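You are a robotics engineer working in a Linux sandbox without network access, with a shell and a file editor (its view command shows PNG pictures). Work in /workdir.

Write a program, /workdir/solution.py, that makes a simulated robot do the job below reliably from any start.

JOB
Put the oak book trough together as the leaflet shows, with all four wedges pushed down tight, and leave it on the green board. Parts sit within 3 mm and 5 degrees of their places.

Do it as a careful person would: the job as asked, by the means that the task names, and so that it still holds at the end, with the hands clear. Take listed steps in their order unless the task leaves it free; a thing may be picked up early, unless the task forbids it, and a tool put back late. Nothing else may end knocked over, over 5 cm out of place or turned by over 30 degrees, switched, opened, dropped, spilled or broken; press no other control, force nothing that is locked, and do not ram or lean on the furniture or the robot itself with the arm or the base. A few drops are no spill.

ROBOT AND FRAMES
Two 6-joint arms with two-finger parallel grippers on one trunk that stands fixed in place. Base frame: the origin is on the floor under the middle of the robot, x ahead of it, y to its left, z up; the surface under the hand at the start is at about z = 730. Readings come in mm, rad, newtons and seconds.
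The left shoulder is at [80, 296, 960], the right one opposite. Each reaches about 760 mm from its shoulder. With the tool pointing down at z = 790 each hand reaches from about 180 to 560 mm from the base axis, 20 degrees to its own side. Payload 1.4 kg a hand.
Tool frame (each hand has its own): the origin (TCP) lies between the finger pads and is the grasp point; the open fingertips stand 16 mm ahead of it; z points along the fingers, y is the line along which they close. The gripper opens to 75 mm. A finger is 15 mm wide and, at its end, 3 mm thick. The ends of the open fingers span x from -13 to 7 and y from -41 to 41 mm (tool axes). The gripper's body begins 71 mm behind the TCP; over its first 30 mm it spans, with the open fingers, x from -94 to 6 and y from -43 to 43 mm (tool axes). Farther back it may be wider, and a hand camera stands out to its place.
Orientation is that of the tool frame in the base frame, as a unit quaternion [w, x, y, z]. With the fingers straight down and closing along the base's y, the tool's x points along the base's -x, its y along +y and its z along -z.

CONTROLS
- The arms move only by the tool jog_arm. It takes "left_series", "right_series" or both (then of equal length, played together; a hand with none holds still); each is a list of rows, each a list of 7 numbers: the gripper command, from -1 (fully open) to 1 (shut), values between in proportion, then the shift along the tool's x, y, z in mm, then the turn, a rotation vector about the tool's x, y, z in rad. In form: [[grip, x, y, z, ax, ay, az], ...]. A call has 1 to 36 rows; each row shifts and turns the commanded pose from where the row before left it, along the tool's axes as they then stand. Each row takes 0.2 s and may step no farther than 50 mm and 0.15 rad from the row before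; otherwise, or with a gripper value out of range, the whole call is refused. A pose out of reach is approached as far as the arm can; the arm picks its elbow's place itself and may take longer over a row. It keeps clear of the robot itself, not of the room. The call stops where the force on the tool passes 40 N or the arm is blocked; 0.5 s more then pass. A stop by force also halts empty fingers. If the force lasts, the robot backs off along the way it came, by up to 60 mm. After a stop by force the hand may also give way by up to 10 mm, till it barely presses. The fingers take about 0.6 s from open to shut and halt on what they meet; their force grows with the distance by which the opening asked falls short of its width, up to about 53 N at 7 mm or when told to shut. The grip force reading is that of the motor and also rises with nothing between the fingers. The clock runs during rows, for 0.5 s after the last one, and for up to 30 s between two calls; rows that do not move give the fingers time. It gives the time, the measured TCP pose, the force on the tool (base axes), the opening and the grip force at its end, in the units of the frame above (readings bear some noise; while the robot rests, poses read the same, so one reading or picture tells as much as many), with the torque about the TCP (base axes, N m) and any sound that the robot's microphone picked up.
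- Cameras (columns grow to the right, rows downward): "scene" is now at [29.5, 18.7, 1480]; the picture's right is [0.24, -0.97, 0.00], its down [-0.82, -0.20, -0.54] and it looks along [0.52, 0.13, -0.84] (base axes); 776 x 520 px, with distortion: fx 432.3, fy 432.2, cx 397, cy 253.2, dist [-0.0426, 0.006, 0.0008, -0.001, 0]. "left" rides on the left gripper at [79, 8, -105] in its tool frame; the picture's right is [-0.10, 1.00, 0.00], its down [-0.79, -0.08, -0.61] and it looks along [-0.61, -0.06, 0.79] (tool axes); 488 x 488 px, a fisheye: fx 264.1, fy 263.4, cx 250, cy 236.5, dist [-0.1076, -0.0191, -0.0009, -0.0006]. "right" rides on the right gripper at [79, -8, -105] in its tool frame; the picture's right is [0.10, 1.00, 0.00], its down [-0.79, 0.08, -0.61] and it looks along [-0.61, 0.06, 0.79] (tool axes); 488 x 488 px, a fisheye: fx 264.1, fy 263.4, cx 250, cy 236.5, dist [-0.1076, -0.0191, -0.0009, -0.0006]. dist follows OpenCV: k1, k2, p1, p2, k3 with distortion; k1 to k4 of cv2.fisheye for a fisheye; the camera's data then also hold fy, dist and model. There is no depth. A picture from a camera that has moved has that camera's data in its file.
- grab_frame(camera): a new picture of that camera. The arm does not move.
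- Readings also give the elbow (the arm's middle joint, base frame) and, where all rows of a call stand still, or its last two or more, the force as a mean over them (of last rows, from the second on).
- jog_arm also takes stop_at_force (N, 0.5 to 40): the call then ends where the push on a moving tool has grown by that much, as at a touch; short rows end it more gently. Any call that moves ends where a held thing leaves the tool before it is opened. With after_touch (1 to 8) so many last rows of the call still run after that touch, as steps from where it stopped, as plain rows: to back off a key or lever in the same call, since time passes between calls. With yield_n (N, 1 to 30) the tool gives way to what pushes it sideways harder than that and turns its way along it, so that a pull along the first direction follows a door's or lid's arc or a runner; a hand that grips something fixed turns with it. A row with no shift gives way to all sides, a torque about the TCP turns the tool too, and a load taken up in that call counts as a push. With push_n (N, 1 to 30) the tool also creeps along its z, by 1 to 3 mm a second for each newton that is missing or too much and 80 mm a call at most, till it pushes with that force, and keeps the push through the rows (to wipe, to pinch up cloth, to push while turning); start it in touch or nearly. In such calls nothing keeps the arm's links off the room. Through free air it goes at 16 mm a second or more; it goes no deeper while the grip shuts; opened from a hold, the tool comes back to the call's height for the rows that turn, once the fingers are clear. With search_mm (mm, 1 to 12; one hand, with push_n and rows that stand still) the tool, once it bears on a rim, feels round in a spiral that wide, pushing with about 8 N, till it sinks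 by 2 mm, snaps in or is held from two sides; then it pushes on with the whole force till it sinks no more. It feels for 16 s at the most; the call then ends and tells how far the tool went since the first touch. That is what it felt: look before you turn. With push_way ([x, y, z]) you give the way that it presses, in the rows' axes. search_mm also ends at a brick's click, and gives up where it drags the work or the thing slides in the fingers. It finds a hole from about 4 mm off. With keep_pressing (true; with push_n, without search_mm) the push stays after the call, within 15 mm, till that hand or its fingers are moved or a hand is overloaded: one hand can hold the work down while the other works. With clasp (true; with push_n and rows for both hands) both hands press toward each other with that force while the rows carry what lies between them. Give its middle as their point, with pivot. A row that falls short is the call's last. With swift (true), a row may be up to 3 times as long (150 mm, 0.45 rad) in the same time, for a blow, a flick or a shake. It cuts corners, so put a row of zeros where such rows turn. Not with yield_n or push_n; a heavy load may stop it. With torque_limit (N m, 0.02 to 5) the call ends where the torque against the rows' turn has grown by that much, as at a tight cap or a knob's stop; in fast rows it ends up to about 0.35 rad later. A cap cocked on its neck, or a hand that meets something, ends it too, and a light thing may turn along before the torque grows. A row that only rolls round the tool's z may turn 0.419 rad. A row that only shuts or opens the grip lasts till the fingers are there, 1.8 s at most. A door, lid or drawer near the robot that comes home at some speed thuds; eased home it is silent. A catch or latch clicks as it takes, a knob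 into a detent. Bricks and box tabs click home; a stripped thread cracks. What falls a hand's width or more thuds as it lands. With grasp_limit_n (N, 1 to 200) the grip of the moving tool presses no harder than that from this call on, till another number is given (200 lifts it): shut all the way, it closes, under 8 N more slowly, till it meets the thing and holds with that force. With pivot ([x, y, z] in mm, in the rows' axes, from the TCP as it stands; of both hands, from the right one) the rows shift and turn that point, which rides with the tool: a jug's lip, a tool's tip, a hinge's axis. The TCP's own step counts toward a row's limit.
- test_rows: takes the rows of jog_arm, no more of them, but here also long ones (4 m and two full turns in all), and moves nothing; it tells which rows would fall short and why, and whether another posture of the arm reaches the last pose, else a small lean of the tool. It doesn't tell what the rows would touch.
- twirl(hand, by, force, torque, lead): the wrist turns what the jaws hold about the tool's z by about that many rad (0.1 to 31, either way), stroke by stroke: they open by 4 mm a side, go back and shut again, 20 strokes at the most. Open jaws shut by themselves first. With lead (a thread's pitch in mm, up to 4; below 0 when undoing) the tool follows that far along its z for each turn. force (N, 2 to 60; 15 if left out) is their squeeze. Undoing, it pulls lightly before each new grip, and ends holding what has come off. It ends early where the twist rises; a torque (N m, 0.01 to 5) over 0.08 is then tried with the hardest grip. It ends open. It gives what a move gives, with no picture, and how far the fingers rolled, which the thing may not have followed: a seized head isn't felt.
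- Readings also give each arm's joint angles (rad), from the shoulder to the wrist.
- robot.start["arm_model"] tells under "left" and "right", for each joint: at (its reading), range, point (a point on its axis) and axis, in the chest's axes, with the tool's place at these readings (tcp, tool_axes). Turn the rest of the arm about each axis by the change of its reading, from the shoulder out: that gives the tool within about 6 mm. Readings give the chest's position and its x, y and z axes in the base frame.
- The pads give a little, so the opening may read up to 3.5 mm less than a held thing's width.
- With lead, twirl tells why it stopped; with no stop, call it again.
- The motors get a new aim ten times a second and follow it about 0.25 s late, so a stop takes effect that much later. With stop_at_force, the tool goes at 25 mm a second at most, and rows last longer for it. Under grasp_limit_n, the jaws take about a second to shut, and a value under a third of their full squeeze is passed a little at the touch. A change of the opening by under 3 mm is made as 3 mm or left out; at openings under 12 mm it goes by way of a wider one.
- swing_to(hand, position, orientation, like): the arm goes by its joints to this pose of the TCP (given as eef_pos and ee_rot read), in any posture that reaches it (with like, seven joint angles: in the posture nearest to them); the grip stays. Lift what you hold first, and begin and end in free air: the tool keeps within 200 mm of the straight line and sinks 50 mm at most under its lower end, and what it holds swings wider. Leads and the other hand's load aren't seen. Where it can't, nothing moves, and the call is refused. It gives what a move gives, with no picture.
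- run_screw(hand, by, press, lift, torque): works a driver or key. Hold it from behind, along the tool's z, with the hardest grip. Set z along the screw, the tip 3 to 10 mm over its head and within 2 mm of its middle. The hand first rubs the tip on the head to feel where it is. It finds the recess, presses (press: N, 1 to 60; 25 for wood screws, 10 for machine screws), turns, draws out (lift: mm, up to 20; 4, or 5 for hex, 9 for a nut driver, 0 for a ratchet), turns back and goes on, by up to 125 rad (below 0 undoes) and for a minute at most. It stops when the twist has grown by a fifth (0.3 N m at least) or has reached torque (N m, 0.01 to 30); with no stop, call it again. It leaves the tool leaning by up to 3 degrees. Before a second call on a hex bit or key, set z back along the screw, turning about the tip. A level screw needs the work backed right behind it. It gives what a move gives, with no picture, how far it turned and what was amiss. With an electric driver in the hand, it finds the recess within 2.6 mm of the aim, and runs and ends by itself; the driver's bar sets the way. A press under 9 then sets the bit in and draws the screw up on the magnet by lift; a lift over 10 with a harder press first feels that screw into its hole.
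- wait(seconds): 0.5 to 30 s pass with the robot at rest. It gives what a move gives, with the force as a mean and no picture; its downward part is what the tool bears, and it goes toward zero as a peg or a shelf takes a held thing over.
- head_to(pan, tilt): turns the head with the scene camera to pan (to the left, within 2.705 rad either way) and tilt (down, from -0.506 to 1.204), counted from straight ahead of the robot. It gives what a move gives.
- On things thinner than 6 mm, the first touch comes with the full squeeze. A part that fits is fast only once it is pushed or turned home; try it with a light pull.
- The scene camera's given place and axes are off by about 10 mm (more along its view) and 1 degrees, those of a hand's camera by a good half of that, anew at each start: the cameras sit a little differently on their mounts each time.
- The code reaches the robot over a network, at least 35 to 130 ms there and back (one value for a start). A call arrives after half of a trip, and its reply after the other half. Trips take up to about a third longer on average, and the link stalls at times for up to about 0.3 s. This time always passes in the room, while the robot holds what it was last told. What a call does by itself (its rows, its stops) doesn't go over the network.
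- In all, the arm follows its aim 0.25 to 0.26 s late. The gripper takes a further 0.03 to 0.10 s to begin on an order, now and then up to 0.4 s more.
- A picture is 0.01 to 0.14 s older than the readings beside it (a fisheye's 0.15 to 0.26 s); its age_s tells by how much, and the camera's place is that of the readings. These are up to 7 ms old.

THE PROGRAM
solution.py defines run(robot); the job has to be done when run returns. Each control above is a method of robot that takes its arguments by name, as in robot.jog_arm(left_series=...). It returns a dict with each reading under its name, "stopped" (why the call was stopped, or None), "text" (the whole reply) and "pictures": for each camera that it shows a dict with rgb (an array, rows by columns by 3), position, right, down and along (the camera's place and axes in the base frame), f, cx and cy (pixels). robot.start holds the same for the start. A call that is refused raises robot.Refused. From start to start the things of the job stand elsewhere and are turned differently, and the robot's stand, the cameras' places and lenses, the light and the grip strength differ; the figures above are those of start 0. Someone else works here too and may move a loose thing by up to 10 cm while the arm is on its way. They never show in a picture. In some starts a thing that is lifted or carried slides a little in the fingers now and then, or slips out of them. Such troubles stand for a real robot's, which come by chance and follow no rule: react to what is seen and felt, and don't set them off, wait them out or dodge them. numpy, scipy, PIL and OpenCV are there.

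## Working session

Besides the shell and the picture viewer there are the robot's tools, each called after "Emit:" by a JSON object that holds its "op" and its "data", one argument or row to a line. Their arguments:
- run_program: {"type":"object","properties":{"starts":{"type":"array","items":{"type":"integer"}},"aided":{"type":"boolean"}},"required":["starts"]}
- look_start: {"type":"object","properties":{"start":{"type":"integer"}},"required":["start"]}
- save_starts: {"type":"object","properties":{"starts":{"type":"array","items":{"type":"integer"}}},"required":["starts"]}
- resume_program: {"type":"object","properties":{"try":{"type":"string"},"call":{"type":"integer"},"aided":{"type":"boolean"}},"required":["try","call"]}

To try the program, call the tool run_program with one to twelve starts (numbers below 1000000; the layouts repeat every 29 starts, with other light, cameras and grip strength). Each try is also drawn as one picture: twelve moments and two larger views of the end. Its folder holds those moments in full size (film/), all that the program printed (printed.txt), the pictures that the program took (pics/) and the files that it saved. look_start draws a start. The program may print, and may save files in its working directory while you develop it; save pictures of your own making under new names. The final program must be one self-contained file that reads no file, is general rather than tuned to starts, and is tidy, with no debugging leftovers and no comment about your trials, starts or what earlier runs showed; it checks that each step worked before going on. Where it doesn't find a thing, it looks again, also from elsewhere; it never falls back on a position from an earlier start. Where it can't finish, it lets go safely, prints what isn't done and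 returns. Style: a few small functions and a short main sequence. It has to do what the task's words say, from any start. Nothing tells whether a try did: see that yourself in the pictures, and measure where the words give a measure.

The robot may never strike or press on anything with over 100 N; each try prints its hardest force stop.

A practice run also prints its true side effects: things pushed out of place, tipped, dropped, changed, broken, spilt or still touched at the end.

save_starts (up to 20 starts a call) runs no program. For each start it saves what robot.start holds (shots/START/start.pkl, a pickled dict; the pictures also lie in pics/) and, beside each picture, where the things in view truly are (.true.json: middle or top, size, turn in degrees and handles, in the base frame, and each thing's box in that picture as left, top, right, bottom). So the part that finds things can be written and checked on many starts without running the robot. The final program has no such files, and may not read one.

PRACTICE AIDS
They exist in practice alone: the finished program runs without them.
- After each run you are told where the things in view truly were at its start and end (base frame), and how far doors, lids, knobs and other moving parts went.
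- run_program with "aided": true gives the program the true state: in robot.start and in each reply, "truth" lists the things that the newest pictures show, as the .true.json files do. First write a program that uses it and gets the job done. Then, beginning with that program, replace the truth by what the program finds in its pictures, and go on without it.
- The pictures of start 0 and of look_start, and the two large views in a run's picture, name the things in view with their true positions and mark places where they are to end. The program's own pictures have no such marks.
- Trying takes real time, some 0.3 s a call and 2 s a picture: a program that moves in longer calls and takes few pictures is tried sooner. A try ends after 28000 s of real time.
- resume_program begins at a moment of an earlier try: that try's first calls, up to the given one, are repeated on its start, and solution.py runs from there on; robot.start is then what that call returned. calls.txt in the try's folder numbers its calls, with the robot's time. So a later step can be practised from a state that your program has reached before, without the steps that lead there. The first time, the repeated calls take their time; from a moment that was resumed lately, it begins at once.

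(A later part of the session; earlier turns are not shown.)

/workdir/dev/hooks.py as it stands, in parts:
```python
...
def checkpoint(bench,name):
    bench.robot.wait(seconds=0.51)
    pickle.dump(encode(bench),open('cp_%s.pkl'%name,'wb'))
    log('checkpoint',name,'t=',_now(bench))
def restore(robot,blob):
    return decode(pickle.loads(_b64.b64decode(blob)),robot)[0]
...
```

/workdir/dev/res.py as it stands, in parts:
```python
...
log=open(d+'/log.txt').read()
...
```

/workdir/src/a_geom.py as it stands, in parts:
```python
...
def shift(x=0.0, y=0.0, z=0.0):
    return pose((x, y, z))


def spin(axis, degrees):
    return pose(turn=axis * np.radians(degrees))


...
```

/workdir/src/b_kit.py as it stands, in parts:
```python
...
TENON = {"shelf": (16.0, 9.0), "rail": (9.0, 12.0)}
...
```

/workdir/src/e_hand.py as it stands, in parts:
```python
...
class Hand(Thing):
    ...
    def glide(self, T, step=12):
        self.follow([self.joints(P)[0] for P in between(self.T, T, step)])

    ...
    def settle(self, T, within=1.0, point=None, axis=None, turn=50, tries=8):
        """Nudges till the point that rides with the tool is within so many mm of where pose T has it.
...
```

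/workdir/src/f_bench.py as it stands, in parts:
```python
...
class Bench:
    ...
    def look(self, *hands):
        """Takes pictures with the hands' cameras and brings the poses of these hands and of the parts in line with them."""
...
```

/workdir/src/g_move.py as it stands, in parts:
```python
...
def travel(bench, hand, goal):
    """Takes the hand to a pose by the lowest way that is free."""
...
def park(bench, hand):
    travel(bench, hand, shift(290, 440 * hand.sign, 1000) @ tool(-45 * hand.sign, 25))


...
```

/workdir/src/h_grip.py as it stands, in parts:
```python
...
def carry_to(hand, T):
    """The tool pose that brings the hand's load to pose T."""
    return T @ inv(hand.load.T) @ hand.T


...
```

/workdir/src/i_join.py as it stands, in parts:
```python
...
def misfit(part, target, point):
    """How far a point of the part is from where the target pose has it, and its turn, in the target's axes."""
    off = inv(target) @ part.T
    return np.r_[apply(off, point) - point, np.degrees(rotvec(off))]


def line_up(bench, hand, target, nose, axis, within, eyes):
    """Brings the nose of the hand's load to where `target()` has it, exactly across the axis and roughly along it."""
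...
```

```bash
cd /workdir; cat src/f_bench.py src/g_move.py
```

```text
# ---------------------------------------------------------------- the bench: what is where

POCKETS = (-60, -20, 20, 60)
LIES = {
    "shelf": [shift(z=9), shift(z=29) @ spin(Y, 90)],
    "rail": [shift(z=22), shift(z=9) @ spin(Y, 90)],
    "end": [np.eye(4), pose((0, 65, 9), X * np.pi / 2), pose((0, -65, 9), -X * np.pi / 2)],
    "block": [np.eye(4)],
    "wedge": [pose((-32, 0, 3.8), Y * np.pi / 2), pose((0, 32, 4.8), X * np.radians(86.8))],
}
PLAY = {"shelf": ((0.2, 1, 0.2), (0.7, 0.3, 0.7)), "rail": ((0.2, 1, 0.2), (0.7, 0.3, 0.7)),
        "end": ((0.2, 1, 0.2), (0.7, 0.2, 0.7)), "wedge": ((0.3, 0.5, 1), (1.5, 0.7, 1))}


class Bench:
    """The robot's hands and cameras, the board and the parts."""

    def __init__(self, robot):
        self.robot = robot
        self.left, self.right = self.hands = Hand(robot, "left"), Hand(robot, "right")
        self.head = Thing("scene", camera_pose(robot.start["pictures"]["scene"]))
        self.head.attach(None, 5, 0.5)
        self.board = Thing("board", shift(z=BOARD_Z), SHAPES["board"])
        self.parts, self.joints = [], {}

    def view(self, camera):
        return View(self.robot.grab_frame(camera=camera.name)["pictures"][camera.name], camera)

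    def blockers(self):
        return [t for hand in self.hands for t in (hand.palm, *hand.fingers.values())]

    def relink(self):
        """Hangs each part on what bears it: a hand, a part that it is joined to, or the board."""
        loads = {hand.load: hand for hand in self.hands if hand.load}
        for part in self.parts:
            part.attach(None, 0, 0)
        hung = list(loads)
        for root in list(loads) + self.parts:
            if root in loads:
                root.attach(loads[root], (1.5, 0.4, 1.5), (0.7, 1.5, 0.7), loads[root].T)
            elif root in hung:
                continue
            else:
                root.rest()
                hung.append(root)
            chain = [root]
            for near in chain:
                for part, (host, seat) in self.joints.items():
                    far = {part: host, host: part}.get(near)
                    if far and far not in hung:
                        far.attach(near, *PLAY[part.name], host.T @ seat)
                        hung.append(far)
                        chain.append(far)

    def look(self, *hands):
        """Takes pictures with the hands' cameras and brings the poses of these hands and of the parts in line with them."""
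        views = [self.view(hand.camera) for hand in hands]
        movers = [h for h in self.hands if h in hands or h.load]
        free = sorted(movers + self.parts, key=lambda t: len(t.lineage()))

        def explain(start, scale=1, reaches=FINE, stray=None):
            for thing, (T, *_) in start.items():
                thing.place(T)
            if stray:
                others = [p for p in self.parts if p not in stray.family()]
                fit(views, [p for p in self.parts if p not in others], {stray: stray.freedom(8)}, others + self.blockers(), COARSE + FINE)
            share = fit(views, [self.board] + self.parts, {t: t.freedom(scale) for t in free}, self.blockers(), reaches)
            return share, {t: (t.T, t.found, t.in_view) for t in free}
        before = {t: (t.T,) for t in free}
        share, best = explain(before)
        if share < 0.85:
            share, best = max((share, best), explain(before, 2.5, COARSE + FINE), key=lambda r: r[0])
        for part in free:
            if best[part][2] > 30 and best[part][1] < 0.85:
                other_share, other = explain(best, 1, FINE[2:], part)
                if other[part][1] > best[part][1] + 0.05 and other_share > share and other[part][2] > 0.7 * best[part][2]:
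                    share, best = other_share, other
        for thing, (T, thing.found, thing.in_view) in best.items():
            thing.place(T)
        for hand in movers:
            hand.learn(hand in hands and share > 0.8 and not hand.load)
        return share


def plane_map(view, colour, centre, blockers):
    """How well each spot on the board's plane, 2 mm apart, shows a material; what is known to hide it counts as not."""
    corner = np.array([centre[0] - 400, centre[1] - 700, BOARD_Z])
    spots = corner + 2.0 * np.stack([*np.mgrid[:400, :700], np.zeros((400, 700))], -1)
    pixels, inside = view.project(spots)
    like = (likeness(view.sample(pixels), colour) * inside).astype(np.float32)
    eye = view.camera.at
    for thing in blockers:
        for corners in thing.shape.pieces:
            points = apply(thing.T, corners)
            if points[:, 2].max() < eye[2] - 10:
                flat = eye + (points - eye) * ((eye[2] - BOARD_Z) / (eye[2] - points[:, 2:]))
                cv2.fillConvexPoly(like, cv2.convexHull(((flat - corner)[:, 1::-1] / 2).round().astype(np.int32)), 0)
    return cv2.GaussianBlur(like, (0, 0), 0.8), corner


def guesses(view, shape, lie, like, corner, region):
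    """The likeliest poses of a shape that lies in the given way, by its outline in a plane map."""
    eye, some = view.camera.at, slice(None, None, max(1, len(shape.points) // 110))
    middle = apply(lie, shape.corners.mean(0))

    def at(points, values=like):
        flat = eye[:2] + (points[..., :2] - eye[:2]) * ((eye[2] - BOARD_Z) / (eye[2] - points[..., 2:]))
        cells = ((flat - corner[:2]) / 2 + 0.5).astype(int)
        return values[cells[..., 0].clip(0, like.shape[0] - 1), cells[..., 1].clip(0, like.shape[1] - 1)]
    places = region + [0, 0, middle[2]]
    places = places[(at(places) > 0.5) & (at(places, cv2.blur(like, (61, 61))) < 0.85)]
    results = []
    for yaw in np.arange(0, 360, 600 / np.ptp(shape.corners, axis=0).max()):
        T = spin(Z, yaw) @ pose(-middle) @ lie
        likely = places[at(places[:, None] + 0.8 * apply(T, shape.corners[::2])).mean(1) > 0.6]
        points, a, b = apply(T, shape.points[some]), shape.side_a[some] @ T[:3, :3].T, shape.side_b[some] @ T[:3, :3].T
        outline = ((eye - likely) @ a.T > 0) != ((eye - likely) @ b.T > 0)
        edge = likely[:, None] + points
        score = ((at(edge - 2.5 * (a + b)) - at(edge + 3.5 * (a + b))) * outline).sum(1) / outline.sum(1)
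        results += [(score[k], pose(likely[k]) @ T) for k in np.argsort(-score)[:20]]
    best = []
    for score, T in sorted(results, key=lambda r: -r[0])[:200]:
        if len(best) < 4 and all(np.abs(apply(T, shape.corners) - apply(B, shape.corners)).max() > 15 for _, B in best):
            best.append((score, T))
    return best


def search(bench, view, part, lies):
    """Looks for a part all over the board and round it. Gives whether it was found."""
    known = [p for p in bench.parts if p not in part.family()] + bench.blockers()
    like, corner = plane_map(view, part.shape.colour, bench.board.at, known)
    region = apply(bench.board.T, box(np.arange(-168, 170, 4), np.arange(-400, 402, 4), [0]))
    best, before = (0, part.T), part.T
    for score, T in sorted((g for lie in lies for g in guesses(view, part.shape, lie, like, corner, region)), key=lambda g: -g[0])[:5]:
        part.place(T)
        part.rest()
        share = fit([view], [part], {part: part.freedom(3)}, known, (6, 4, 3, 2, 2))
        best = max(best, (share + score if part.in_view > 12 else 0, part.T), key=lambda b: b[0])
    part.place(best[1] if best[0] > 1.1 else before)
    return best[0] > 1.1


def find_board(bench, view):
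    like, corner = plane_map(view, "green", (480, 0), [])
    results = []
    for yaw in range(-30, 31, 2):
        stencil = np.zeros((360, 480), np.float32)
        for grow, value in ((25, -1), (0, 1)):
            corners = apply(spin(Z, yaw), box((-165 - grow, 165 + grow), (-380 - grow, 380 + grow), [0]))
            cv2.fillConvexPoly(stencil, cv2.convexHull((corners[:, 1::-1] / 2 + (240, 180)).astype(np.int32)), value)
        score = cv2.filter2D(like, -1, stencil, borderType=cv2.BORDER_CONSTANT) / (stencil > 0).sum()
        cell = np.unravel_index(score.argmax(), score.shape)
        results.append((score.max(), pose(corner + 2 * np.r_[cell, 0]) @ spin(Z, yaw)))
    score, T = max(results, key=lambda r: r[0])
    bench.board.place(T)
    bench.board.rest()
    freedom = {bench.board: bench.board.freedom(20), bench.head: bench.head.freedom(2)}
    return score > 0.4 and fit([view], [bench.board], freedom, bench.blockers(), (16,) + FINE) > 0.5


def calibrate_camera(bench, hand, view):
    """Finds how the camera sits on the gripper from the fingers in its picture."""
    seeds = [hand.T @ pose(off) @ inv(hand.T) @ hand.camera.T for off in (0 * X, 7 * X, -7 * X, 7 * Z, -7 * Z, 6 * Y, -6 * Y)]
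    return best_fit([view], list(hand.fingers.values()), hand.camera, seeds, 1, [hand.palm], enough=0.92)


def locate_hand(bench, hand):
    """Finds the hand's true pose from the board and the parts, with no good first guess."""
    view = bench.view(hand.camera)
    if calibrate_camera(bench, hand, view) < 0.6:
        return False
    turns = [np.zeros(3)] + [s * 0.07 * axis for axis in (Y, X, Z) for s in (1, -1)]
    seeds = [moved(hand.T, np.r_[0, 0, 0, turn]) for turn in turns]
    if best_fit([view], [bench.board] + bench.parts, hand, seeds, 2.5, bench.blockers()) < 0.6:
        return False
    hand.learn(True)
    return True


# ---------------------------------------------------------------- moving about


def clearance(bench, hand, T, opening=None, skip=(), alone=False):
    """The smallest gap (mm) between anything else and the hand with what it carries, at tool pose T."""
    centres, radii = hand.balls(T, hand.opening if opening is None else opening)
    carried = [p for p in bench.parts if p in hand.family()]
    for part in carried:
        points = apply(T @ inv(hand.T) @ part.T, part.shape.points[::7])
        centres, radii = np.vstack([centres, points]), np.r_[radii, np.zeros(len(points))]
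    gaps = [(centres[:, 2] - np.where(radii > 0, radii, -10)).min() - BOARD_Z]
    gaps += [(p.shape.distance(apply(inv(p.T), centres)) - radii).min() for p in bench.parts if p not in carried and p not in skip]
    if not alone:
        other = bench.right if hand is bench.left else bench.left
        theirs, their_radii = other.balls(other.T, other.opening)
        gaps.append((cdist(centres, theirs) - radii[:, None] - their_radii).min() - 5)
    return min(gaps)


def ease(bench, hand, poses, opening=None, skip=()):
    """1 where the hand has ample reach and room at all these poses; below 0 where it cannot be."""
    reach = min(hand.joints(T)[1] for T in poses) / 0.3
    return reach if reach < 0 else min(1, reach, *(clearance(bench, hand, T, opening, skip, True) / 12 for T in poses))


def choose(options, rate):
    """The first of the options that rates 1, else the best one; and its rating."""
    best = None, -np.inf
    for option in options:
        rating = rate(option)
        if rating > best[1] + 0.02:
            best = option, rating
        if rating >= 0.98:
            break
    return best


def lifted(hand, T, height, inward):
    """Pose T at another height, drawn in toward the arm's foot by at least `inward` and as far as its reach needs."""
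    toward = np.r_[(60, 300 * hand.sign) - T[:2, 3], 0]
    for mm in range(inward, 300, 15):
        P = pose(toward / norm(toward) * mm + Z * (height - T[2, 3])) @ T
        if hand.joints(P)[1] > 0.06:
            return P
    return T


def travel(bench, hand, goal):
    """Takes the hand to a pose by the lowest way that is free."""
    if hand.joints(goal)[1] < 0:
        raise Trouble(f"the {hand.name} cannot reach its place")
    ends = [(P[:3, 3], clearance(bench, hand, P)) for P in (hand.T, goal)]
    routes = []
    for rise, inward in ((None, 0), (0, 0), (30, 0), (60, 0), (100, 0), (150, 0), (60, 90), (120, 90), (200, 0), (180, 150)):
        stops = [] if rise is None else [lifted(hand, P, max(hand.at[2], goal[2, 3]) + rise, inward) for P in (hand.T, goal)]
        path = [hand.q]
        for q in (hand.joints(P)[0] for P in stops + [goal]):
            change = gap(hand.pose_at(path[-1]), hand.pose_at(q))
            count = int(max(norm(change[:3]) / 25, norm(change[3:]) / 0.09, np.abs(q - path[-1]).max() / 0.08)) + 1
            path += list(np.linspace(path[-1], q, count + 1)[1:])
        poses = [hand.pose_at(q) for q in path]
        want = [min(20, *(c + 0.3 * norm(P[:3, 3] - at) - 2 for at, c in ends)) for P in poses]
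        routes.append((min(clearance(bench, hand, P) - w for P, w in zip(poses, want)), path[1:]))
        if routes[-1][0] >= 0:
            break
    spare, path = max(routes, key=lambda r: r[0])
    if spare < -12:
        raise Trouble(f"the {hand.name} has no free way")
    hand.follow(path)


def park(bench, hand):
    travel(bench, hand, shift(290, 440 * hand.sign, 1000) @ tool(-45 * hand.sign, 25))


def survey(bench):
    """Finds the board, the parts and the hands."""
    for hand in bench.hands:
        hand.glide(shift(z=1000 - hand.at[2]) @ hand.T, 25)
        park(bench, hand)
    view = bench.view(bench.head)
    if not find_board(bench, view):
        raise Trouble("the green board was not found")
    for name in ("shelf", "rail", "end", "end", "block"):
        part = Thing(name, np.eye(4), SHAPES[name])
        if not search(bench, view, part, LIES[name][:1]):
            raise Trouble(f"a {name} was not found")
        bench.parts.append(part)
    bench.shelf, bench.rail, *ends, bench.block = bench.parts
    bench.ends = sorted(ends, key=lambda end: -end.at[1])
    for part in (bench.shelf, bench.rail, bench.block):
        if part.T[1, 1] < 0:
            part.place(part.T @ spin(Z, 180))
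    bench.wedges = [Thing("wedge", bench.block.T @ shift(x, 0, 5), SHAPES["wedge"]) for x in POCKETS]
    bench.joints = {wedge: (bench.block, shift(x, 0, 20)) for wedge, x in zip(bench.wedges, POCKETS)}
    bench.parts += bench.wedges
    bench.relink()
    things = [bench.board] + bench.parts
    fit([view], things, {t: t.freedom(2) for t in things + [bench.head]}, bench.blockers(), FINE[2:])
    for hand in bench.hands:
        if not locate_hand(bench, hand):
            raise Trouble(f"the {hand.name}'s camera does not make out the board")
```

```bash
cd /workdir; cat src/h_grip.py src/i_join.py; cat /tmp/t3.py
```

```text
# ---------------------------------------------------------------- taking, carrying and letting go

WIDTH = {"shelf": 58, "rail": 18, "end": 18, "block": 44, "wedge": 7.6}
ROOM = {"shelf": 8.5, "rail": 11, "end": 14, "block": 12, "wedge": 7}


def grasps(hand, part):
    """Tool poses, in the part's axes, in which the hand can hold it."""
    if part.name == "end":
        return [shift(-18, 0, 98) @ tool(0, pitch) for pitch in (35, 20, 50)]
    if part.name == "block":
        return [shift(-55, 0, 24) @ tool(0, pitch) for pitch in (30, 15, 45)]
    steep = (30, 40, 15) if part.name == "shelf" else (40, 25, 10)
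    return [shift(0, hand.sign * y, 9) @ tool(-90 * hand.sign, pitch) for y in (25, 50) for pitch in steep]


def best_grasp(bench, hand, part, options):
    opening = WIDTH[part.name] + 2 * ROOM[part.name]
    return choose(options, lambda grasp: ease(bench, hand, [part.T @ grasp, part.T @ grasp @ shift(z=-50)], opening, [part]))


def off_by(hand, T):
    miss = gap(hand.T, T)
    return norm(np.r_[miss[:3], 50 * miss[3:]])


def take(bench, hand, part, grasp):
    """Closes the hand on a part; `grasp` is the tool's pose in the part's axes."""
    hand.set_opening(WIDTH[part.name] + 2 * ROOM[part.name])
    travel(bench, hand, part.T @ grasp @ shift(z=-65))
    for back in (25, 0, 0, 0, 0):
        bench.look(hand)
        if part.found < 0.5:
            raise Trouble(f"the {part.name} is not where it was")
        goal = part.T @ grasp @ shift(z=-back)
        if off_by(hand, goal) < (1.5 if part.name == "wedge" else 2.5):
            break
        if off_by(hand, goal) > 12:
            hand.glide(goal @ shift(z=-3))
        hand.settle(goal, 3 if back else 1 if part.name == "wedge" else 1.5)
    hand.set_opening(0)
    if abs(hand.opening + 1 - WIDTH[part.name]) > 3:
        raise Trouble(f"the {hand.name} missed the {part.name}")
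    hand.load, hand.standing = part, True
    bench.relink()


def carry_to(hand, T):
    """The tool pose that brings the hand's load to pose T."""
    return T @ inv(hand.load.T) @ hand.T


def lift(bench, hand, mm):
    hand.standing = False
    hand.glide(shift(z=mm) @ hand.T, 8)
    bench.look(hand)
    if hand.load.found < 0.5:
        raise Trouble(f"the {hand.load.name} did not come along")


def release(bench, hand):
    """Opens the hand and draws it back."""
    part, hand.load = hand.load, None
    hand.follow([hand.q])
    hand.set_opening(WIDTH[part.name] + 2 * ROOM[part.name])
    bench.relink()
    hand.glide(hand.T @ shift(z=-45))
    bench.look(hand)


def corners_of(bench, part, T):
    """The corners of a part and of what hangs on it, were it at pose T."""
    return np.vstack([apply(T @ inv(part.T) @ p.T, p.shape.corners) for p in part.family() if p in bench.parts])


def resting(bench, part, T):
    """Pose T, tipped about its x axis till a bar that sticks out of it touches the board too."""
    if bench.shelf not in part.family()[1:]:
        return T
    edge = T @ shift(y=-END_HALF)
    _, y, z = apply(inv(edge), corners_of(bench, part, T)).T
    return edge @ pose(turn=X * np.min(z[y < -100] / -y[y < -100])) @ inv(edge) @ T


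def spots(bench, part, yaws=(0, 10, 20, -10)):
    """Places on the board for a part, the nearest first."""
    places = [bench.board.T @ shift(x, y) @ spin(Z, yaw) for x in range(-90, 91, 15) for y in range(-340, 261, 20) for yaw in yaws]
    places.sort(key=lambda T: norm(T[:2, 3] - part.at[:2]) + 3 * abs(heading(inv(bench.board.T) @ T)))
    return [T for T in places if (np.abs(apply(inv(bench.board.T), corners_of(bench, part, T))[:, :2]) < (162, 375)).all()]


def flat(T):
    return shift(*T[:2, 3], BOARD_Z) @ spin(Z, heading(T))


def stand(bench, hand, T):
    """Sets the load on the board at pose T and keeps hold of it."""
    if not hand.standing or norm(hand.load.at - T[:3, 3]) > 5:
        hand.standing = False
        travel(bench, hand, shift(z=7) @ carry_to(hand, T))
        bench.look(hand)
        hand.glide(shift(z=1) @ carry_to(hand, T), 3)
        hand.standing = True
    hand.glide(carry_to(hand, T), 3)
    bench.look(hand)


def put_down(bench, hand, T):
    stand(bench, hand, T)
    if bench.shelf in hand.load.family()[1:]:
        stand(bench, hand, resting(bench, hand.load, flat(hand.load.T)))
    release(bench, hand)


def fetch(bench, hand, part):
    """Takes a part; the other hand first brings it nearer where this one cannot reach it."""
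    grasp, rating = best_grasp(bench, hand, part, grasps(hand, part))
    if rating < 0.4:
        helper = bench.left if hand is bench.right else bench.right
        take(bench, helper, part, best_grasp(bench, helper, part, grasps(helper, part))[0])
        height = shift(z=part.at[2] - BOARD_Z)
        lift(bench, helper, 10)
        spot, _ = choose([T @ height for T in spots(bench, part, [0])], lambda T: min(
            ease(bench, helper, [carry_to(helper, T)], helper.opening + 17), 1.5 * max(ease(bench, hand, [T @ g], 75, [part]) for g in grasps(hand, part))))
        put_down(bench, helper, spot)
        park(bench, helper)
        grasp, rating = best_grasp(bench, hand, part, grasps(hand, part))
    take(bench, hand, part, grasp)


# ---------------------------------------------------------------- tenons into mortises

ENTRY = TIP - SHOULDER


def seat_of(kind):
    """Where a bar sits, in the axes of the left end."""
    return shift(MORTISE[kind][0], -SHOULDER - END_HALF, MORTISE[kind][1])


def slot_of(kind, side):
    """Where the tip of a tight wedge sits, in the bar's axes."""
    return shift(0, side * 135.35, TENON[kind][1] - 45)


def misfit(part, target, point):
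    """How far a point of the part is from where the target pose has it, and its turn, in the target's axes."""
    off = inv(target) @ part.T
    return np.r_[apply(off, point) - point, np.degrees(rotvec(off))]


def line_up(bench, hand, target, nose, axis, within, eyes):
    """Brings the nose of the hand's load to where `target()` has it, exactly across the axis and roughly along it."""
    part = hand.load
    for _ in range(6):
        bench.look(*eyes)
        miss = misfit(part, target(), nose)
        if (np.abs(miss) < within).all():
            break
        if norm(miss[:3]) > 7:
            hand.glide(carry_to(hand, target()), 4)
        hand.settle(carry_to(hand, target()), 0.8 * min(within), apply(part.T, nose), part.T[:3, :3] @ axis, turn=25)


def slide_on(bench, part, target, nose):
    """The right hand slides its load along y till it is home; `target` gives that pose, `nose` is the point that enters first."""
    right = bench.right

    def advance(short, aside=(0, 0)):
        right.glide(carry_to(right, target() @ shift(aside[0], -short, aside[1])), 2.5 if short > 30 else 5)
        bench.look(*bench.hands)
        return misfit(part, target(), nose)
    for attempt in range(9):
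        if attempt % 3 == 0:
            line_up(bench, right, lambda: target() @ shift(y=-ENTRY - 3), nose, Y, (0.9, 2.5, 0.9, 1.5, 1.5, 1.5), bench.hands)
        miss = advance(ENTRY - 13, -miss[[0, 2]].clip(-2, 2) if attempt % 3 else (0, 0))
        if miss[1] > 4 - ENTRY:
            break
        if attempt % 3 == 2:
            advance(ENTRY + 6)
    else:
        raise Trouble(f"the {part.name} does not enter")
    for short in (20, -3, -7, -10, -10):
        if advance(short)[1] > -0.8:
            return
    raise Trouble(f"the {part.name} does not go home")


def join(bench, part):
    """Puts the shelf, the rail or the right end onto what the left hand holds by the left end."""
    (left, right), end = bench.hands, bench.ends[0]
    fetch(bench, right, part)
    lift(bench, right, 25 if part.name != "end" else 8)
    seat = seat_of(part.name) if part.name != "end" else shift(y=-2 * (SHOULDER + END_HALF))
    fetch(bench, left, end)

    def approach(site):
        return [carry_to(right, site @ seat @ shift(y=-short)) for short in (0, ENTRY + 16 + max(0, site[1, 3] - end.at[1]))]
    ours = [p for p in bench.parts if p in end.family() or p is part]
    site, _ = choose(spots(bench, end, (0, -10)), lambda T: min(
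        ease(bench, right, approach(T), skip=ours), ease(bench, left, [carry_to(left, T)], skip=ours)))
    travel(bench, right, approach(site)[1])
    lift(bench, left, 8)
    stand(bench, left, site @ spin(X, -1 if part.name == "end" else 0))
    host, seat = (end, seat) if part.name != "end" else (bench.shelf, inv(seat_of("shelf")) @ seat)
    nose = (0, TIP, 0) if part.name != "end" else (12, END_HALF, 72)
    bench.look(left, right)
    right.glide(carry_to(right, host.T @ seat @ shift(y=-ENTRY - 8)))
    slide_on(bench, part, lambda: host.T @ seat, nose)
    bench.joints[part] = host, seat @ shift(y=SHOULDER + END_HALF if part.name != "end" else 0)
    release(bench, right)


# ---------------------------------------------------------------- wedges

LOW_GRASP = shift(0, -7, 42.5) @ tool(-90, -45)
HEAD_GRASP = shift(0, 8, 65) @ tool(-90, 66)


def wedge_poses(bar, T, side, grasp):
    """Tool poses at the start and end of a wedge's way into a bar that lies at pose T."""
    return [T @ slot_of(bar.name, side) @ shift(z=up) @ grasp for up in (0, 60)]


def lay_by(bench, bar):
    """The left hand stands the work down where it can get at the bar's left slot."""
    left, end = bench.left, bench.ends[0]

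    def rate(T):
        T = resting(bench, end, T)
        reach = min(left.joints(P)[1] for P in wedge_poses(bar, T @ inv(end.T) @ bar.T, 1, HEAD_GRASP))
        return reach / 0.3 if reach < 0 else min(reach / 0.3, ease(bench, left, [carry_to(left, T)]))
    put_down(bench, left, choose([flat(end.T)] + spots(bench, end), rate)[0])


def draw_wedge(bench, wedge, grasp):
    take(bench, bench.right, wedge, grasp)
    del bench.joints[wedge]
    bench.relink()
    lift(bench, bench.right, 50)


def hand_over(bench, giver, taker, grasp):
    wedge = giver.load
    places = [bench.board.T @ shift(x, y, z) @ spin(Z, yaw) for z in (70, 110, 160) for yaw in (0, 20, -20)
              for x in (-40, 0, -80, 40) for y in (-100, -60, -140, -20, -180, 20, 60)]
    place, _ = choose(places, lambda T: min(ease(bench, giver, [carry_to(giver, T)]) / 1,
                                            ease(bench, taker, [T @ grasp, T @ grasp @ shift(z=-65)], 22, [wedge])))
    travel(bench, giver, carry_to(giver, place))
    bench.look(giver)
    take(bench, taker, wedge, grasp)
    release(bench, giver)
def run(robot):
    b=Bench(robot); L,R=b.hands
    survey(b); _dump(b)
    join(b,b.shelf); checkpoint(b,'joined')
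    draw_wedge(b,b.wedges[0],LOW_GRASP); checkpoint(b,'drawn')
    lay_by(b,b.shelf); checkpoint(b,'laid')
    hand_over(b,R,L,HEAD_GRASP); checkpoint(b,'handed')
```

```bash
cd /workdir; cat dev/hooks.py dev/dbg.py dev/lib.py dev/res.py dev/build.py dev/jl.py
```

```text
# ======== DEV HOOKS
import pickle, time as _time, base64 as _b64
_count=[0]
_look=Bench.look; _view=Bench.view; _views=[]
def _v(self,camera):
    v=_view(self,camera); _views.append(v); return v
Bench.view=_v
_LOG=open('log.txt','w')
def log(*a): print(*a,file=_LOG,flush=True)
def _dump(self,tag=''):
    for v in _views:
        im=overlay(v,[self.board]+self.parts,self.blockers(),2)
        if v.fisheye: im=im[::-1,::-1]
        cv2.imwrite('v%03d_%s.jpg'%(_count[0],v.camera.name),im[:,:,::-1],[1,85])
    _views.clear(); _count[0]+=1
def _now(b): return max(h.reply['time_s'] for h in b.hands)
def _l(self,*hands,**k):
    b={h:h.T for h in self.hands}; state=encode(self,(hands,k)); t=_time.process_time(); s=_look(self,*hands,**k)
    pickle.dump((state,[(v.camera.name,{**v.lens,'rgb':cv2.imencode('.png',v.lens['rgb'])[1]}) for v in _views]),open('k%03d.pkl'%_count[0],'wb'))
    log('  look',_count[0],'t=%.0f'%_now(self),'(%.1fs)'%(_time.process_time()-t),'%.2f'%s,*[h.side[0]+str((gap(b[h],h.T)*[1,1,1,57,57,57]).round(1)) for h in hands],' '.join('%s%.2f/%d'%(p.name[0],p.found,p.in_view) for p in self.parts if p.in_view>10))
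    _dump(self); return s
Bench.look=_l
def checkpoint(bench,name):
    bench.robot.wait(seconds=0.51)
    pickle.dump(encode(bench),open('cp_%s.pkl'%name,'wb'))
    log('checkpoint',name,'t=',_now(bench))
def restore(robot,blob):
    return decode(pickle.loads(_b64.b64decode(blob)),robot)[0]
_upd=Hand.update; _JL=open('joints.txt','w')
def _u(self,reply):
    _upd(self,reply); s=self.side
    print(s,reply['time_s'],*joints_for(s,self.aim)[0].round(5),*self.q.round(5),*reply[s+'_ft_force'],*reply[s+'_torque'],self.opening,reply[s+'_finger_force'],file=_JL,flush=True)
    if 'text' in reply and any(w in reply['text'] for w in ('sound','click','thud','heard')): log('  SOUND',reply['time_s'],[l for l in reply['text'].split('\n') if any(w in l for w in ('sound','click','thud','heard'))])
Hand.update=_u
def _wrap(name):
    f=globals()[name]
    def g(*a,**k):
        log(name,*[x.name if isinstance(x,Thing) else x for x in a if isinstance(x,(Thing,int,float,str))]); return f(*a,**k)
    globals()[name]=g
for _n in ('take','lift','release','put_down','join','slide_on','hand_over','lay_by','set_wedge','drive','recover','park','enter'):
    if _n in globals(): _wrap(_n)
_choose=choose
def choose(o,r):
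    t=_time.process_time(); x=_choose(o,r); log('  choose',show(x[0]) if np.shape(x[0])==(4,4) else '','%.2f (%.1fs)'%(x[1],_time.process_time()-t)); return x
_misfit=misfit
def misfit(*a):
    m=_misfit(*a); log('    misfit',m); return m
def overlay(view, things, blockers=(), scale=2, crop=None):
    im=cv2.resize(view.lens['rgb'],None,fx=scale,fy=scale,interpolation=cv2.INTER_CUBIC)
    solid=[(t.T,t.shape) for t in [*things,*blockers]]
    for t in things:
        idx,outl=visible_edges(view,t,solid)
        if not len(idx): continue
        pts,miss,rate,w=match_edges(view,t,idx,outl,2)
        px=(view.project(pts)[0]+.5)*scale-.5
        for p,m,ww,o in zip(px,miss,w,outl):
            col=(255,0,0) if ww<.05 or abs(m)>1.3 else ((0,255,255) if o else (0,0,255))
            cv2.circle(im,(int(round(p[0]*16)),int(round(p[1]*16))),12 if scale<3 else 16,col,-1,cv2.LINE_AA,4)
    if crop is not None: im=im[crop[1]*scale:crop[3]*scale,crop[0]*scale:crop[2]*scale]
    return im
def show(T): return np.r_[T[:3,3],np.degrees(rotvec(T))].round(2)
np.set_printoptions(precision=2, suppress=True, linewidth=170)
def encode(bench,extra=None):
    objs=[bench]; shapes={**SHAPES,**FINGERS,'palm':PALM}
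    def enc(x):
        if x is bench.robot: return ('@r',0)
        if isinstance(x,(Thing,Bench)):
            if not any(o is x for o in objs): objs.append(x)
            return ('@o',[i for i,o in enumerate(objs) if o is x][0])
        if isinstance(x,Shape): return ('@s',[k for k,v in shapes.items() if v is x][0])
        if isinstance(x,(list,tuple)): return type(x)(enc(y) for y in x)
        if isinstance(x,dict): return {enc(k):enc(v) for k,v in x.items() if not(isinstance(k,str) and k in('pictures','text','truth'))}
        if isinstance(x,np.ndarray): return x.copy()
        return x
    out=[]; ex=enc(extra)
    while len(out)<len(objs): o=objs[len(out)]; out.append((type(o).__name__,enc(o.__dict__)))
    return out,ex
def decode(state,robot):
    data,ex=state; objs=[object.__new__(globals()[n]) for n,_ in data]; shapes={**SHAPES,**FINGERS,'palm':PALM}
    def dec(x):
        if isinstance(x,tuple) and len(x)==2 and isinstance(x[0],str) and x[0] in('@o','@s','@r'): return objs[x[1]] if x[0]=='@o' else robot if x[0]=='@r' else shapes[x[1]]
        if isinstance(x,(list,tuple)): return type(x)(dec(y) for y in x)
        if isinstance(x,dict): return {dec(k):dec(v) for k,v in x.items()}
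        if isinstance(x,np.ndarray): return x.copy()
        return x
    for o,(_,d) in zip(objs,data): o.__dict__.update(dec(d))
    return objs[0],dec(ex)
import glob, pickle, sys, json, time
sys.path.insert(0,'/workdir/dev')
from mont import mont
for _f in sorted(glob.glob('/workdir/src/[a-y]_*.py'))+['/workdir/dev/dbg.py','/workdir/dev/calib.py']:
    exec(compile(open(_f).read(),_f,'exec'))
def truth_things(tr):
    out=[]
    for t in tr:
        k={'green board':'board','trough shelf':'shelf','trough rail':'rail','trough end':'end','dark wedge':'wedge','wedge block':'block'}.get(t['name'])
        if k:
            c=np.array(t.get('centre',t.get('top')),float); c[2]={'board':740,'shelf':749,'rail':762,'end':740,'wedge':745,'block':740}[k]
            out.append(Thing(k,pose(c,[0,0,np.radians(t['yaw']+90)]),SHAPES[k]))
    return out
class FakeRobot:
    def __init__(s,pics): s.pics={n:{**p,'rgb':cv2.imdecode(p['rgb'],1)} for n,p in pics}
    def grab_frame(s,camera): return {'pictures':s.pics}
def load_look(path):
    state,pics=pickle.load(open(path,'rb')); r=FakeRobot(pics)
    b,(hands,k)=decode(state,r); return b,hands,k
def draw(b,hands,out='/tmp/a.png',scale=2,crop=None):
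    ims=[overlay(b.view(getattr(h,'camera',h)),[b.board]+b.parts,b.blockers(),scale)[::-1,::-1] for h in hands]
    if crop: ims=[im[crop[1]*scale:crop[3]*scale,crop[0]*scale:crop[2]*scale] for im in ims]
    mont([np.ascontiguousarray(i) for i in ims],out,2)
import sys,pickle,subprocess
# res.py RUN LOOKNO|cpname test.py : builds a solution that resumes; prints the call number
run,what,test=sys.argv[1:4]; import glob,re
d=glob.glob('/workdir/runs/%03d_*'%int(run))[0]
log=open(d+'/log.txt').read()
if what.isdigit():
    state=pickle.load(open(d+'/k%03d.pkl'%int(what),'rb'))[0]
else: state=pickle.load(open(d+'/cp_%s.pkl'%what,'rb'))
pickle.dump(state,open('/tmp/state.pkl','wb'))
t=max(o['reply']['time_s'] for n,o in state[0] if n=='Hand')
calls=[l.split() for l in open(d+'/calls.txt')]
c=[x for x in calls if abs(float(x[1])-t)<0.051 and x[3]!='grab_frame']
subprocess.run(['python3','/workdir/dev/build.py',test,'/tmp/state.pkl'])
print(d.split('/')[-1],'call',c)
import sys,glob,base64
# build.py [test.py [checkpoint.pkl]] ; no args: the clean final program
src=''.join(open(f).read() for f in sorted(glob.glob('/workdir/src/[a-z]_*.py')))
if len(sys.argv)>1:
    src+='\n'+open('/workdir/dev/dbg.py').read()+open('/workdir/dev/hooks.py').read()
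    if len(sys.argv)>2: src+='\nBLOB=%r\n'%base64.b64encode(open(sys.argv[2],'rb').read())
    src+=open(sys.argv[1]).read()
open('/workdir/solution.py','w').write(src); compile(src,'solution.py','exec')
import sys,numpy as np
np.set_printoptions(precision=1,suppress=True,linewidth=200,floatmode='fixed')
d,side,t0,t1=sys.argv[1],sys.argv[2],float(sys.argv[3]),float(sys.argv[4]); prev=None
for l in open(d+'/joints.txt'):
    r=l.split()
    if r[0]!=side: continue
    v=np.array(r[1:],float)
    if t0<=v[0]<=t1 and prev is not None:
        f=lambda a:' '.join('%6.1f'%x for x in a)
        print('%6.1f'%v[0],'moved',f((v[7:13]-prev[7:13])*1e3),'| e',f((v[1:7]-v[7:13])*1e3),'| F',f(v[13:16]),'| %.1f'%v[19])
    prev=v
print('q',prev[7:13].round(2).tolist())
```

```bash
cd /workdir; grep -v "  look" runs/021_start4/log.txt | head -120; python3 dev/jl.py runs/021_start4 right 60 140
```

```text
park left hand
park right hand
join shelf
  choose [   0.    -25.      9.   -104.09  104.09   37.89] 0.94 (0.0s)
take right hand shelf
lift right hand 25
  choose [-18.   0.  98.   0. 145.   0.] 1.00 (0.0s)
take left hand end
  choose [474.78 212.51 740.     0.     0.    -0.41] 0.83 (1.6s)
lift left hand 8
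slide_on shelf
    misfit [ 4.84 -4.73  5.47  0.75 -0.5   0.09]
    misfit [-1.12 -2.49 -0.01 -0.35 -0.12  0.2 ]
    misfit [-0.33 -2.44  0.12 -0.3   0.35 -0.09]
    misfit [  5.84 -54.71   0.06  -0.98   0.05  -1.41]
    misfit [  6.16 -54.65  -1.05  -1.2    0.09  -1.73]
    misfit [  6.5  -54.65  -1.78  -1.59   0.48  -1.8 ]
    misfit [ -4.1  -59.21  -8.41  -0.99   0.48  -0.14]
    misfit [-4.01 -2.13 -8.3  -0.99  0.51 -0.15]
    misfit [ 1.13  0.82  0.69  0.66  0.08 -0.05]
    misfit [-0.45  0.4  -0.23  0.54 -0.23  0.29]
    misfit [  5.71 -54.61  -0.79  -0.9    0.67  -1.14]
    misfit [  5.76 -54.64  -0.98  -1.     0.98  -1.44]
    misfit [  5.77 -54.64  -1.31  -1.16   0.95  -1.65]
    misfit [ -1.19 -57.59  -7.1   -0.85   0.3   -0.31]
    misfit [-1.22 -0.55 -7.08 -0.83  0.29 -0.29]
    misfit [ 0.52  3.56  0.1   0.61 -0.04  0.07]
    misfit [ 0.49  3.53  0.07  0.6  -0.07  0.08]
    misfit [ 0.27  3.69  0.04  0.63 -0.42  0.2 ]
    misfit [-0.9   3.69 -0.25  0.62 -1.18  1.02]
    misfit [ 0.21  3.89 -0.14  0.68 -0.9   0.64]
    misfit [  0.23 -45.04  -0.48  -0.46   0.39  -0.29]
    misfit [ -0.01 -22.08  -0.13  -0.15   0.03   0.05]
    misfit [ 0.3  -0.63 -0.78 -0.64  0.34 -0.2 ]
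release right hand
checkpoint joined t= 148.0
take right hand wedge
lift right hand 50
checkpoint drawn t= 174.7
lay_by shelf
  choose [474.63 192.51 740.     0.     0.    -0.41] 0.82 (1.1s)
put_down left hand
release left hand
checkpoint laid t= 189.7
hand_over right hand left hand
  choose [ 362.37 -126.7   810.      0.      0.     -0.41] 1.00 (0.0s)
take left hand wedge
release right hand
checkpoint handed t= 218.7
  66.2 moved  134.2  -27.3   30.1  -80.5   35.1  145.9 | e   -3.2  -26.5   -4.7  -20.7   -7.0    2.0 | F    4.0    3.0   -3.6 | 57.5
  74.2 moved   10.2   -1.4  -34.8   -2.1    9.0   20.5 | e    4.6  -12.7    3.3  -18.9   -6.3    8.3 | F    2.4    0.1   -2.4 | 57.5
  76.2 moved   14.4    1.1    0.6   -2.3    9.5   16.3 | e    4.8   -6.0  -11.1  -15.9  -10.5    1.7 | F   -2.8   -2.2   -1.9 | 57.5
  77.2 moved   -1.3   -0.8    0.5    7.1    3.2   -7.5 | e    2.7  -10.4   -7.9  -17.5  -11.8    2.3 | F    0.9    0.3   -1.7 | 57.5
  78.3 moved    0.4   -1.0    1.2    1.9    1.1    1.0 | e    1.0  -10.2   -8.5  -17.0  -12.2   -0.3 | F    1.8    1.2   -1.6 | 57.5
  79.2 moved   -1.0    1.4   -2.8    4.0    1.4   -2.3 | e    2.4  -12.6   -4.6  -22.4  -11.4   -0.1 | F   -1.7    0.3   -3.0 | 57.5
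  80.8 moved    0.3    0.1    0.1   -0.7   -1.1   10.0 | e    1.1  -11.3   -7.4  -17.6  -11.8    2.0 | F   -0.9   -0.4   -2.1 | 57.5
  81.7 moved    0.2   -0.4    0.2   -1.0    3.5    4.2 | e    1.2  -10.8   -7.5  -17.2  -16.5    1.2 | F    0.4   -0.3   -2.4 | 57.5
  82.7 moved   -0.9   -0.7    2.3   -2.4   -2.1   -4.6 | e    2.3  -10.4   -9.6  -15.9  -10.8   -1.4 | F   -0.3    0.2   -1.7 | 57.5
  85.9 moved   18.3   18.7  -37.5    6.4   16.3   26.6 | e   16.4   -0.5  -15.1  -36.8  -16.2    8.3 | F   -3.7   -5.2   -1.0 | 57.5
  88.7 moved    3.3    7.5   -7.7   -1.6   -0.9    2.6 | e   20.2    3.5  -19.5  -33.3  -25.3    2.1 | F   -2.3   -5.1    0.6 | 57.5
  91.4 moved    0.8    9.0  -17.9   13.8    0.5   -2.4 | e   20.0    0.7  -13.0  -42.7  -32.8   -0.4 | F    1.0   -2.7   -0.6 | 57.5
  94.2 moved  -16.7   -1.4   42.8  -27.0  -23.0  -39.0 | e   -1.2  -13.9  -16.0  -19.2  -28.5   -6.2 | F   -1.6   -0.7   -3.2 | 57.5
  96.9 moved   -8.0    0.8   -5.2   -0.7   -5.3   -4.7 | e    3.9  -15.5  -11.8  -19.9  -20.4    1.4 | F    1.8    1.8   -2.7 | 57.5
  97.9 moved   -0.1    1.8   -3.1   -7.0  -11.0   -0.2 | e    1.6  -13.0   -4.2  -25.4  -17.9    0.6 | F    0.7    1.3   -1.3 | 57.5
  98.9 moved    0.6   -0.9    3.1  -11.3   -5.4    2.3 | e    0.9  -10.5  -10.4  -13.7  -15.0   -1.9 | F    3.7    1.7   -2.7 | 57.5
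  99.9 moved    0.8    0.9   -3.0    7.1   -0.2   -4.0 | e    0.7  -12.3   -4.4  -23.7  -14.7    4.4 | F    0.5    0.3   -2.3 | 57.5
 100.8 moved    0.0   -0.6    2.9   -5.1   -1.3   10.6 | e    1.4  -10.8  -10.3  -15.0  -13.6   -1.2 | F   -1.4   -0.6   -2.7 | 57.5
 102.4 moved   -1.1   -0.9    1.5   -1.3    0.4   -4.0 | e    2.5  -10.5   -8.8  -14.8  -15.3   -0.5 | F    1.4    0.9   -1.9 | 57.5
 103.4 moved    1.2   -0.1   -1.0    5.8    1.9   -4.1 | e    0.3  -11.3   -6.3  -20.0  -16.8   -0.8 | F    0.8    0.5   -0.9 | 57.5
 106.3 moved   15.3    6.2  -37.4   37.1   25.5   31.8 | e   18.4    2.9  -22.1  -37.5  -18.7    5.3 | F   -5.7   -5.5   -1.5 | 57.5
 109.1 moved    4.0    0.8   -2.6    0.8    3.7    7.9 | e   23.3   -3.7   -6.8  -51.5  -21.0    1.9 | F    2.3   -4.1   -1.5 | 57.5
 111.8 moved    1.7    0.4   -0.1   -1.4    2.7    1.2 | e   24.7   -2.8   -9.8  -51.0  -21.1    1.1 | F   -1.6   -4.8   -1.9 | 57.5
 114.4 moved  -11.4   -1.6   32.9  -25.8  -10.5  -31.6 | e   -2.4  -18.5   -3.2  -22.7  -29.6  -12.2 | F    3.5    1.4   -2.6 | 57.5
 117.1 moved   -2.1    0.1    0.0   -0.1   -2.0   -4.6 | e   -2.1  -18.7   -8.1  -19.2  -25.7   -2.6 | F    1.5    1.4   -2.6 | 57.5
 118.0 moved    4.0    0.8    0.9   -8.9  -11.5    6.7 | e   -2.6  -12.1   -8.2  -28.2  -19.4   -1.3 | F   -2.2   -1.3   -2.5 | 57.5
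 119.0 moved   -3.3    1.4   -3.6   -2.7   -0.2   -1.6 | e   -0.8  -12.7   -3.7  -29.4  -23.5    1.1 | F    1.7    1.7   -1.8 | 57.5
 120.0 moved    2.3   -2.0    3.3   -2.7    0.4    1.1 | e   -1.4   -9.4  -10.7  -25.6  -23.7   -1.6 | F   -1.3   -0.8   -2.0 | 57.5
 121.0 moved   -2.0   -0.1   -0.6   -5.6   -5.8    1.9 | e   -1.0  -11.3   -6.8  -20.5  -19.4   -2.4 | F    2.0    1.0   -2.1 | 57.5
 122.5 moved   -1.1    1.0   -0.8    1.6   -3.2   -3.8 | e    1.5  -12.4   -6.6  -22.9  -15.7   -1.9 | F   -0.2   -0.7   -2.5 | 57.5
 124.1 moved    0.1    0.5   -1.0    1.5   -0.8   -3.1 | e    0.3  -11.9   -6.3  -22.8  -18.2   -2.6 | F   -1.0   -0.6   -1.6 | 57.5
 125.6 moved   -0.2   -1.3    3.4   -5.4    1.6    1.9 | e    0.7  -10.1  -10.8  -16.0  -20.5   -5.4 | F   -0.9   -1.2   -2.5 | 57.5
 126.6 moved   -1.0    0.7   -1.0    2.8    0.5   -6.5 | e    1.4  -12.1   -6.3  -21.9  -19.4   -1.4 | F   -1.5   -1.0   -2.2 | 57.5
 127.6 moved    0.5   -0.9    1.8   -3.5    0.1    1.3 | e   -0.0  -10.5   -9.2  -18.0  -21.1   -5.8 | F    1.9    0.2   -1.6 | 57.5
 128.6 moved    0.4    0.6   -1.9    3.8    1.5  -10.2 | e    0.0  -12.0   -5.4  -25.4  -20.4   -0.2 | F   -0.5    0.4   -2.2 | 57.5
 129.6 moved   -0.8    0.8   -1.9    2.1   -2.4    5.8 | e    1.2  -12.2   -5.5  -23.7  -18.9    0.1 | F    2.0    1.7   -2.4 | 57.5
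 130.5 moved   -1.3   -0.7    2.7   -3.4   -0.8   -0.6 | e    1.8  -10.7  -10.1  -18.0  -18.0   -3.0 | F   -0.2   -1.1   -2.7 | 57.5
 131.5 moved    0.0    0.7   -1.7    0.4    1.2   -7.9 | e    0.4  -12.1   -5.7  -22.0  -20.1   -0.1 | F    1.8    1.4   -1.7 | 57.5
 132.5 moved   -1.2    0.2    0.5    0.0   -0.6   -1.2 | e    1.6  -11.6   -7.9  -21.7  -18.2   -3.8 | F   -2.7   -0.6   -2.4 | 57.5
 134.0 moved    0.8   -0.2   -0.1    0.2    1.1    8.3 | e   -0.4  -11.2   -7.3  -21.6  -20.0   -0.3 | F   -2.5   -1.3   -1.6 | 57.5
 135.0 moved   -0.4    0.2    0.6   -1.4   -1.3    3.3 | e    0.8  -11.7   -8.0  -20.0  -17.6   -1.3 | F   -2.5   -0.5   -2.6 | 57.5
 137.8 moved   24.4    7.6  -39.8   38.3   20.9   36.0 | e    2.7   -4.5  -12.6  -32.0  -22.0    2.5 | F   -4.8   -2.5   -2.2 | 57.5
q [-0.05, 0.3, 2.21, 0.59, 0.78, 1.49]
```

View /workdir/start0/pics/000_scene.png

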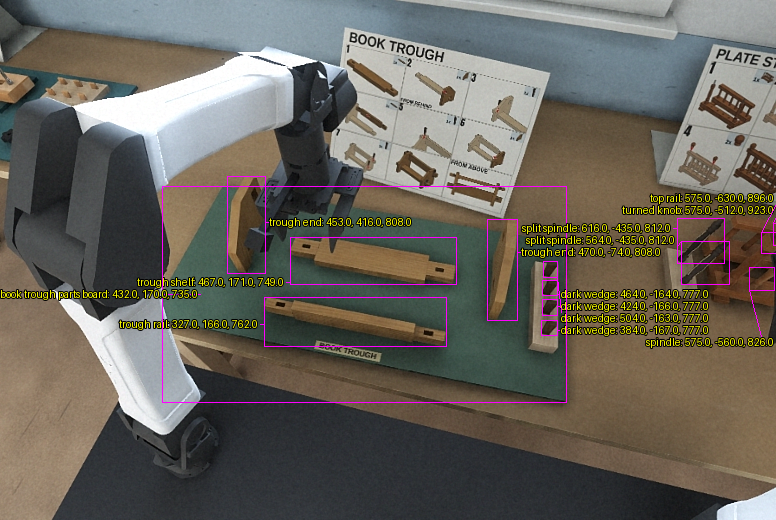

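```bash
cd /workdir; cat > /tmp/t4.py <<'EOF'
def slot_of(kind, side):
    return shift(0, side * 135.35, TENON[kind][1]) @ spin(X, -3.2 * side) @ shift(z=-45)
def run(robot):
    b=restore(robot,BLOB); L,R=b.hands
    w=L.load; bar=b.shelf
    park(b,R)
    target=lambda up=0: bar.T @ slot_of('shelf',1) @ shift(z=up)
    travel(b,L,carry_to(L,target(65)))
    b.look(L); misfit(w,target(45),np.zeros(3))
    L.glide(carry_to(L,target(55)),4)
    line_up(b,L,lambda:target(48),np.zeros(3),Z,(0.4,1.2,1.5,2,2,2),[L])
    checkpoint(b,'lined')
    for up in (46,44,42,40):
        L.settle(carry_to(L,target(up)),0.4,w.at,w.T[:3,2],turn=25,tries=3)
        log('up',up); misfit(w,target(45),np.zeros(3))
    b.look(L); m=misfit(w,target(45),np.zeros(3))
    checkpoint(b,'entered')
EOF
python3 dev/res.py 21 handed /tmp/t4.py
```

```text
021_start4 call [['182', '218.7', 's', 'jog_arm']]
```

```bash
cd /workdir; tail -5 runs/021_start4/calls.txt; head -3 runs/021_start4/calls.txt; ls runs/021_start4 | head -30
```

```text
180 215.6 s jog_arm
181 216.9 s jog_arm
182 218.7 s jog_arm
183 218.8 s grab_frame
184 220.4 s wait
1 1.2 s jog_arm
2 5.0 s jog_arm
3 6.4 s jog_arm
calls.txt
cp_drawn.pkl
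cp_handed.pkl
cp_joined.pkl
cp_laid.pkl
film
film.png
joints.txt
k001.pkl
k002.pkl
k003.pkl
k004.pkl
k005.pkl
k006.pkl
k007.pkl
k008.pkl
k009.pkl
k010.pkl
k011.pkl
k012.pkl
k013.pkl
k014.pkl
k015.pkl
k016.pkl
k017.pkl
k018.pkl
k019.pkl
k020.pkl
k021.pkl
k022.pkl
```

Emit:
{"op": "resume_program", "data": {
  "try": "021_start4",
  "call": 182,
  "aided": true
}}

```text
start 4: the program crashed; ended at 366 s after 68 calls; force stops 1, the hardest at 40 N; side effects: trough wedge00 is still touched; trough board is still touched; picture: runs/022_start4/film.png
truly, at the start (base frame, mm): green board top [444.0, -24.0, 740.0], turned -90.0 degrees; trough shelf middle [479.0, -24.0, 749.0], turned -90.0 degrees; trough rail middle [339.0, -24.0, 762.0], turned -90.0 degrees; trough end middle [475.0, 221.0, 808.0], turned -90.0 degrees; dark wedge middle [384.0, -359.0, 777.0], turned -90.0 degrees; dark wedge middle [424.0, -359.0, 777.0], turned -90.0 degrees; trough end middle [474.0, -269.0, 808.0], turned -90.0 degrees; dark wedge middle [464.0, -359.0, 777.0], turned -90.0 degrees; dark wedge middle [504.0, -359.0, 777.0], turned -90.0 degrees; wedge block middle [444.0, -359.0, 755.0], turned -90.0 degrees; split spindle middle [564.0, -635.0, 812.0], turned -90.0 degrees; turned knob middle [575.0, -712.0, 923.0], turned -90.0 degrees; split spindle middle [616.0, -635.0, 812.0], turned 10.0 degrees; spindle middle [575.0, -760.0, 826.0], turned -90.0 degrees; spindle block middle [590.0, -635.0, 741.0], turned -90.0 degrees; top rail middle [575.0, -830.0, 896.0], turned -90.0 degrees
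truly, at the end (base frame, mm): green board top [444.0, -24.0, 740.0], turned -90.0 degrees; trough shelf middle [451.0, 275.0, 764.0], turned -119.0 degrees; trough rail middle [339.0, -24.0, 762.0], turned -90.0 degrees; trough end middle [526.0, 371.0, 804.0], turned -119.0 degrees; dark wedge middle [614.0, 289.0, 818.0], turned 72.0 degrees; dark wedge middle [424.0, -359.0, 777.0], turned -90.0 degrees; trough end middle [474.0, -269.0, 808.0], turned -90.0 degrees; dark wedge middle [464.0, -359.0, 777.0], turned -90.0 degrees; dark wedge middle [504.0, -359.0, 777.0], turned -90.0 degrees; wedge block middle [444.0, -359.0, 755.0], turned -90.0 degrees; book trough leaflet middle [749.0, 7.0, 863.0], turned -85.0 degrees; book trough parts board middle [444.0, -24.0, 735.0], turned -90.0 degrees; split spindle middle [564.0, -635.0, 812.0], turned -90.0 degrees; turned knob middle [575.0, -712.0, 923.0], turned -90.0 degrees; split spindle middle [616.0, -635.0, 812.0], turned 10.0 degrees; spindle block middle [590.0, -635.0, 741.0], turned -90.0 degrees
Traceback (most recent call last):
  File "solution.py", line 1231, in run
    line_up(b,L,lambda:target(48),np.zeros(3),Z,(0.4,1.2,1.5,2,2,2),[L])
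    ~~~~~~~^^^^^^^^^^^^^^^^^^^^^^^^^^^^^^^^^^^^^^^^^^^^^^^^^^^^^^^^^^^^^
  File "solution.py", line 1038, in line_up
    hand.settle(carry_to(hand, target()), 0.8 * min(within), apply(part.T, nose), part.T[:3, :3] @ axis, turn=25)
    ~~~~~~~~~~~^^^^^^^^^^^^^^^^^^^^^^^^^^^^^^^^^^^^^^^^^^^^^^^^^^^^^^^^^^^^^^^^^^^^^^^^^^^^^^^^^^^^^^^^^^^^^^^^^^
  File "solution.py", line 573, in settle
    if norm(weights @ lever(point - self.at) @ gap(self.T, T)) < within or not self.nudge(T, point, weights):
                                                                               ~~~~~~~~~~^^^^^^^^^^^^^^^^^^^
  File "solution.py", line 556, in nudge
    self.play([before + np.where(way == 0, self.sag(before), pulse), before + step + self.sag(before)])
    ~~~~~~~~~^^^^^^^^^^^^^^^^^^^^^^^^^^^^^^^^^^^^^^^^^^^^^^^^^^^^^^^^^^^^^^^^^^^^^^^^^^^^^^^^^^^^^^^^^^
  File "solution.py", line 510, in play
    raise Trouble(f"the {self.name} was stopped: {why}")
<run_path>.Trouble: the left hand was stopped: stopped in row 5 (left hand): the force on the tool passed its limit at 40 N (the readings are from after the stop); the commanded pose is now the measured one
```

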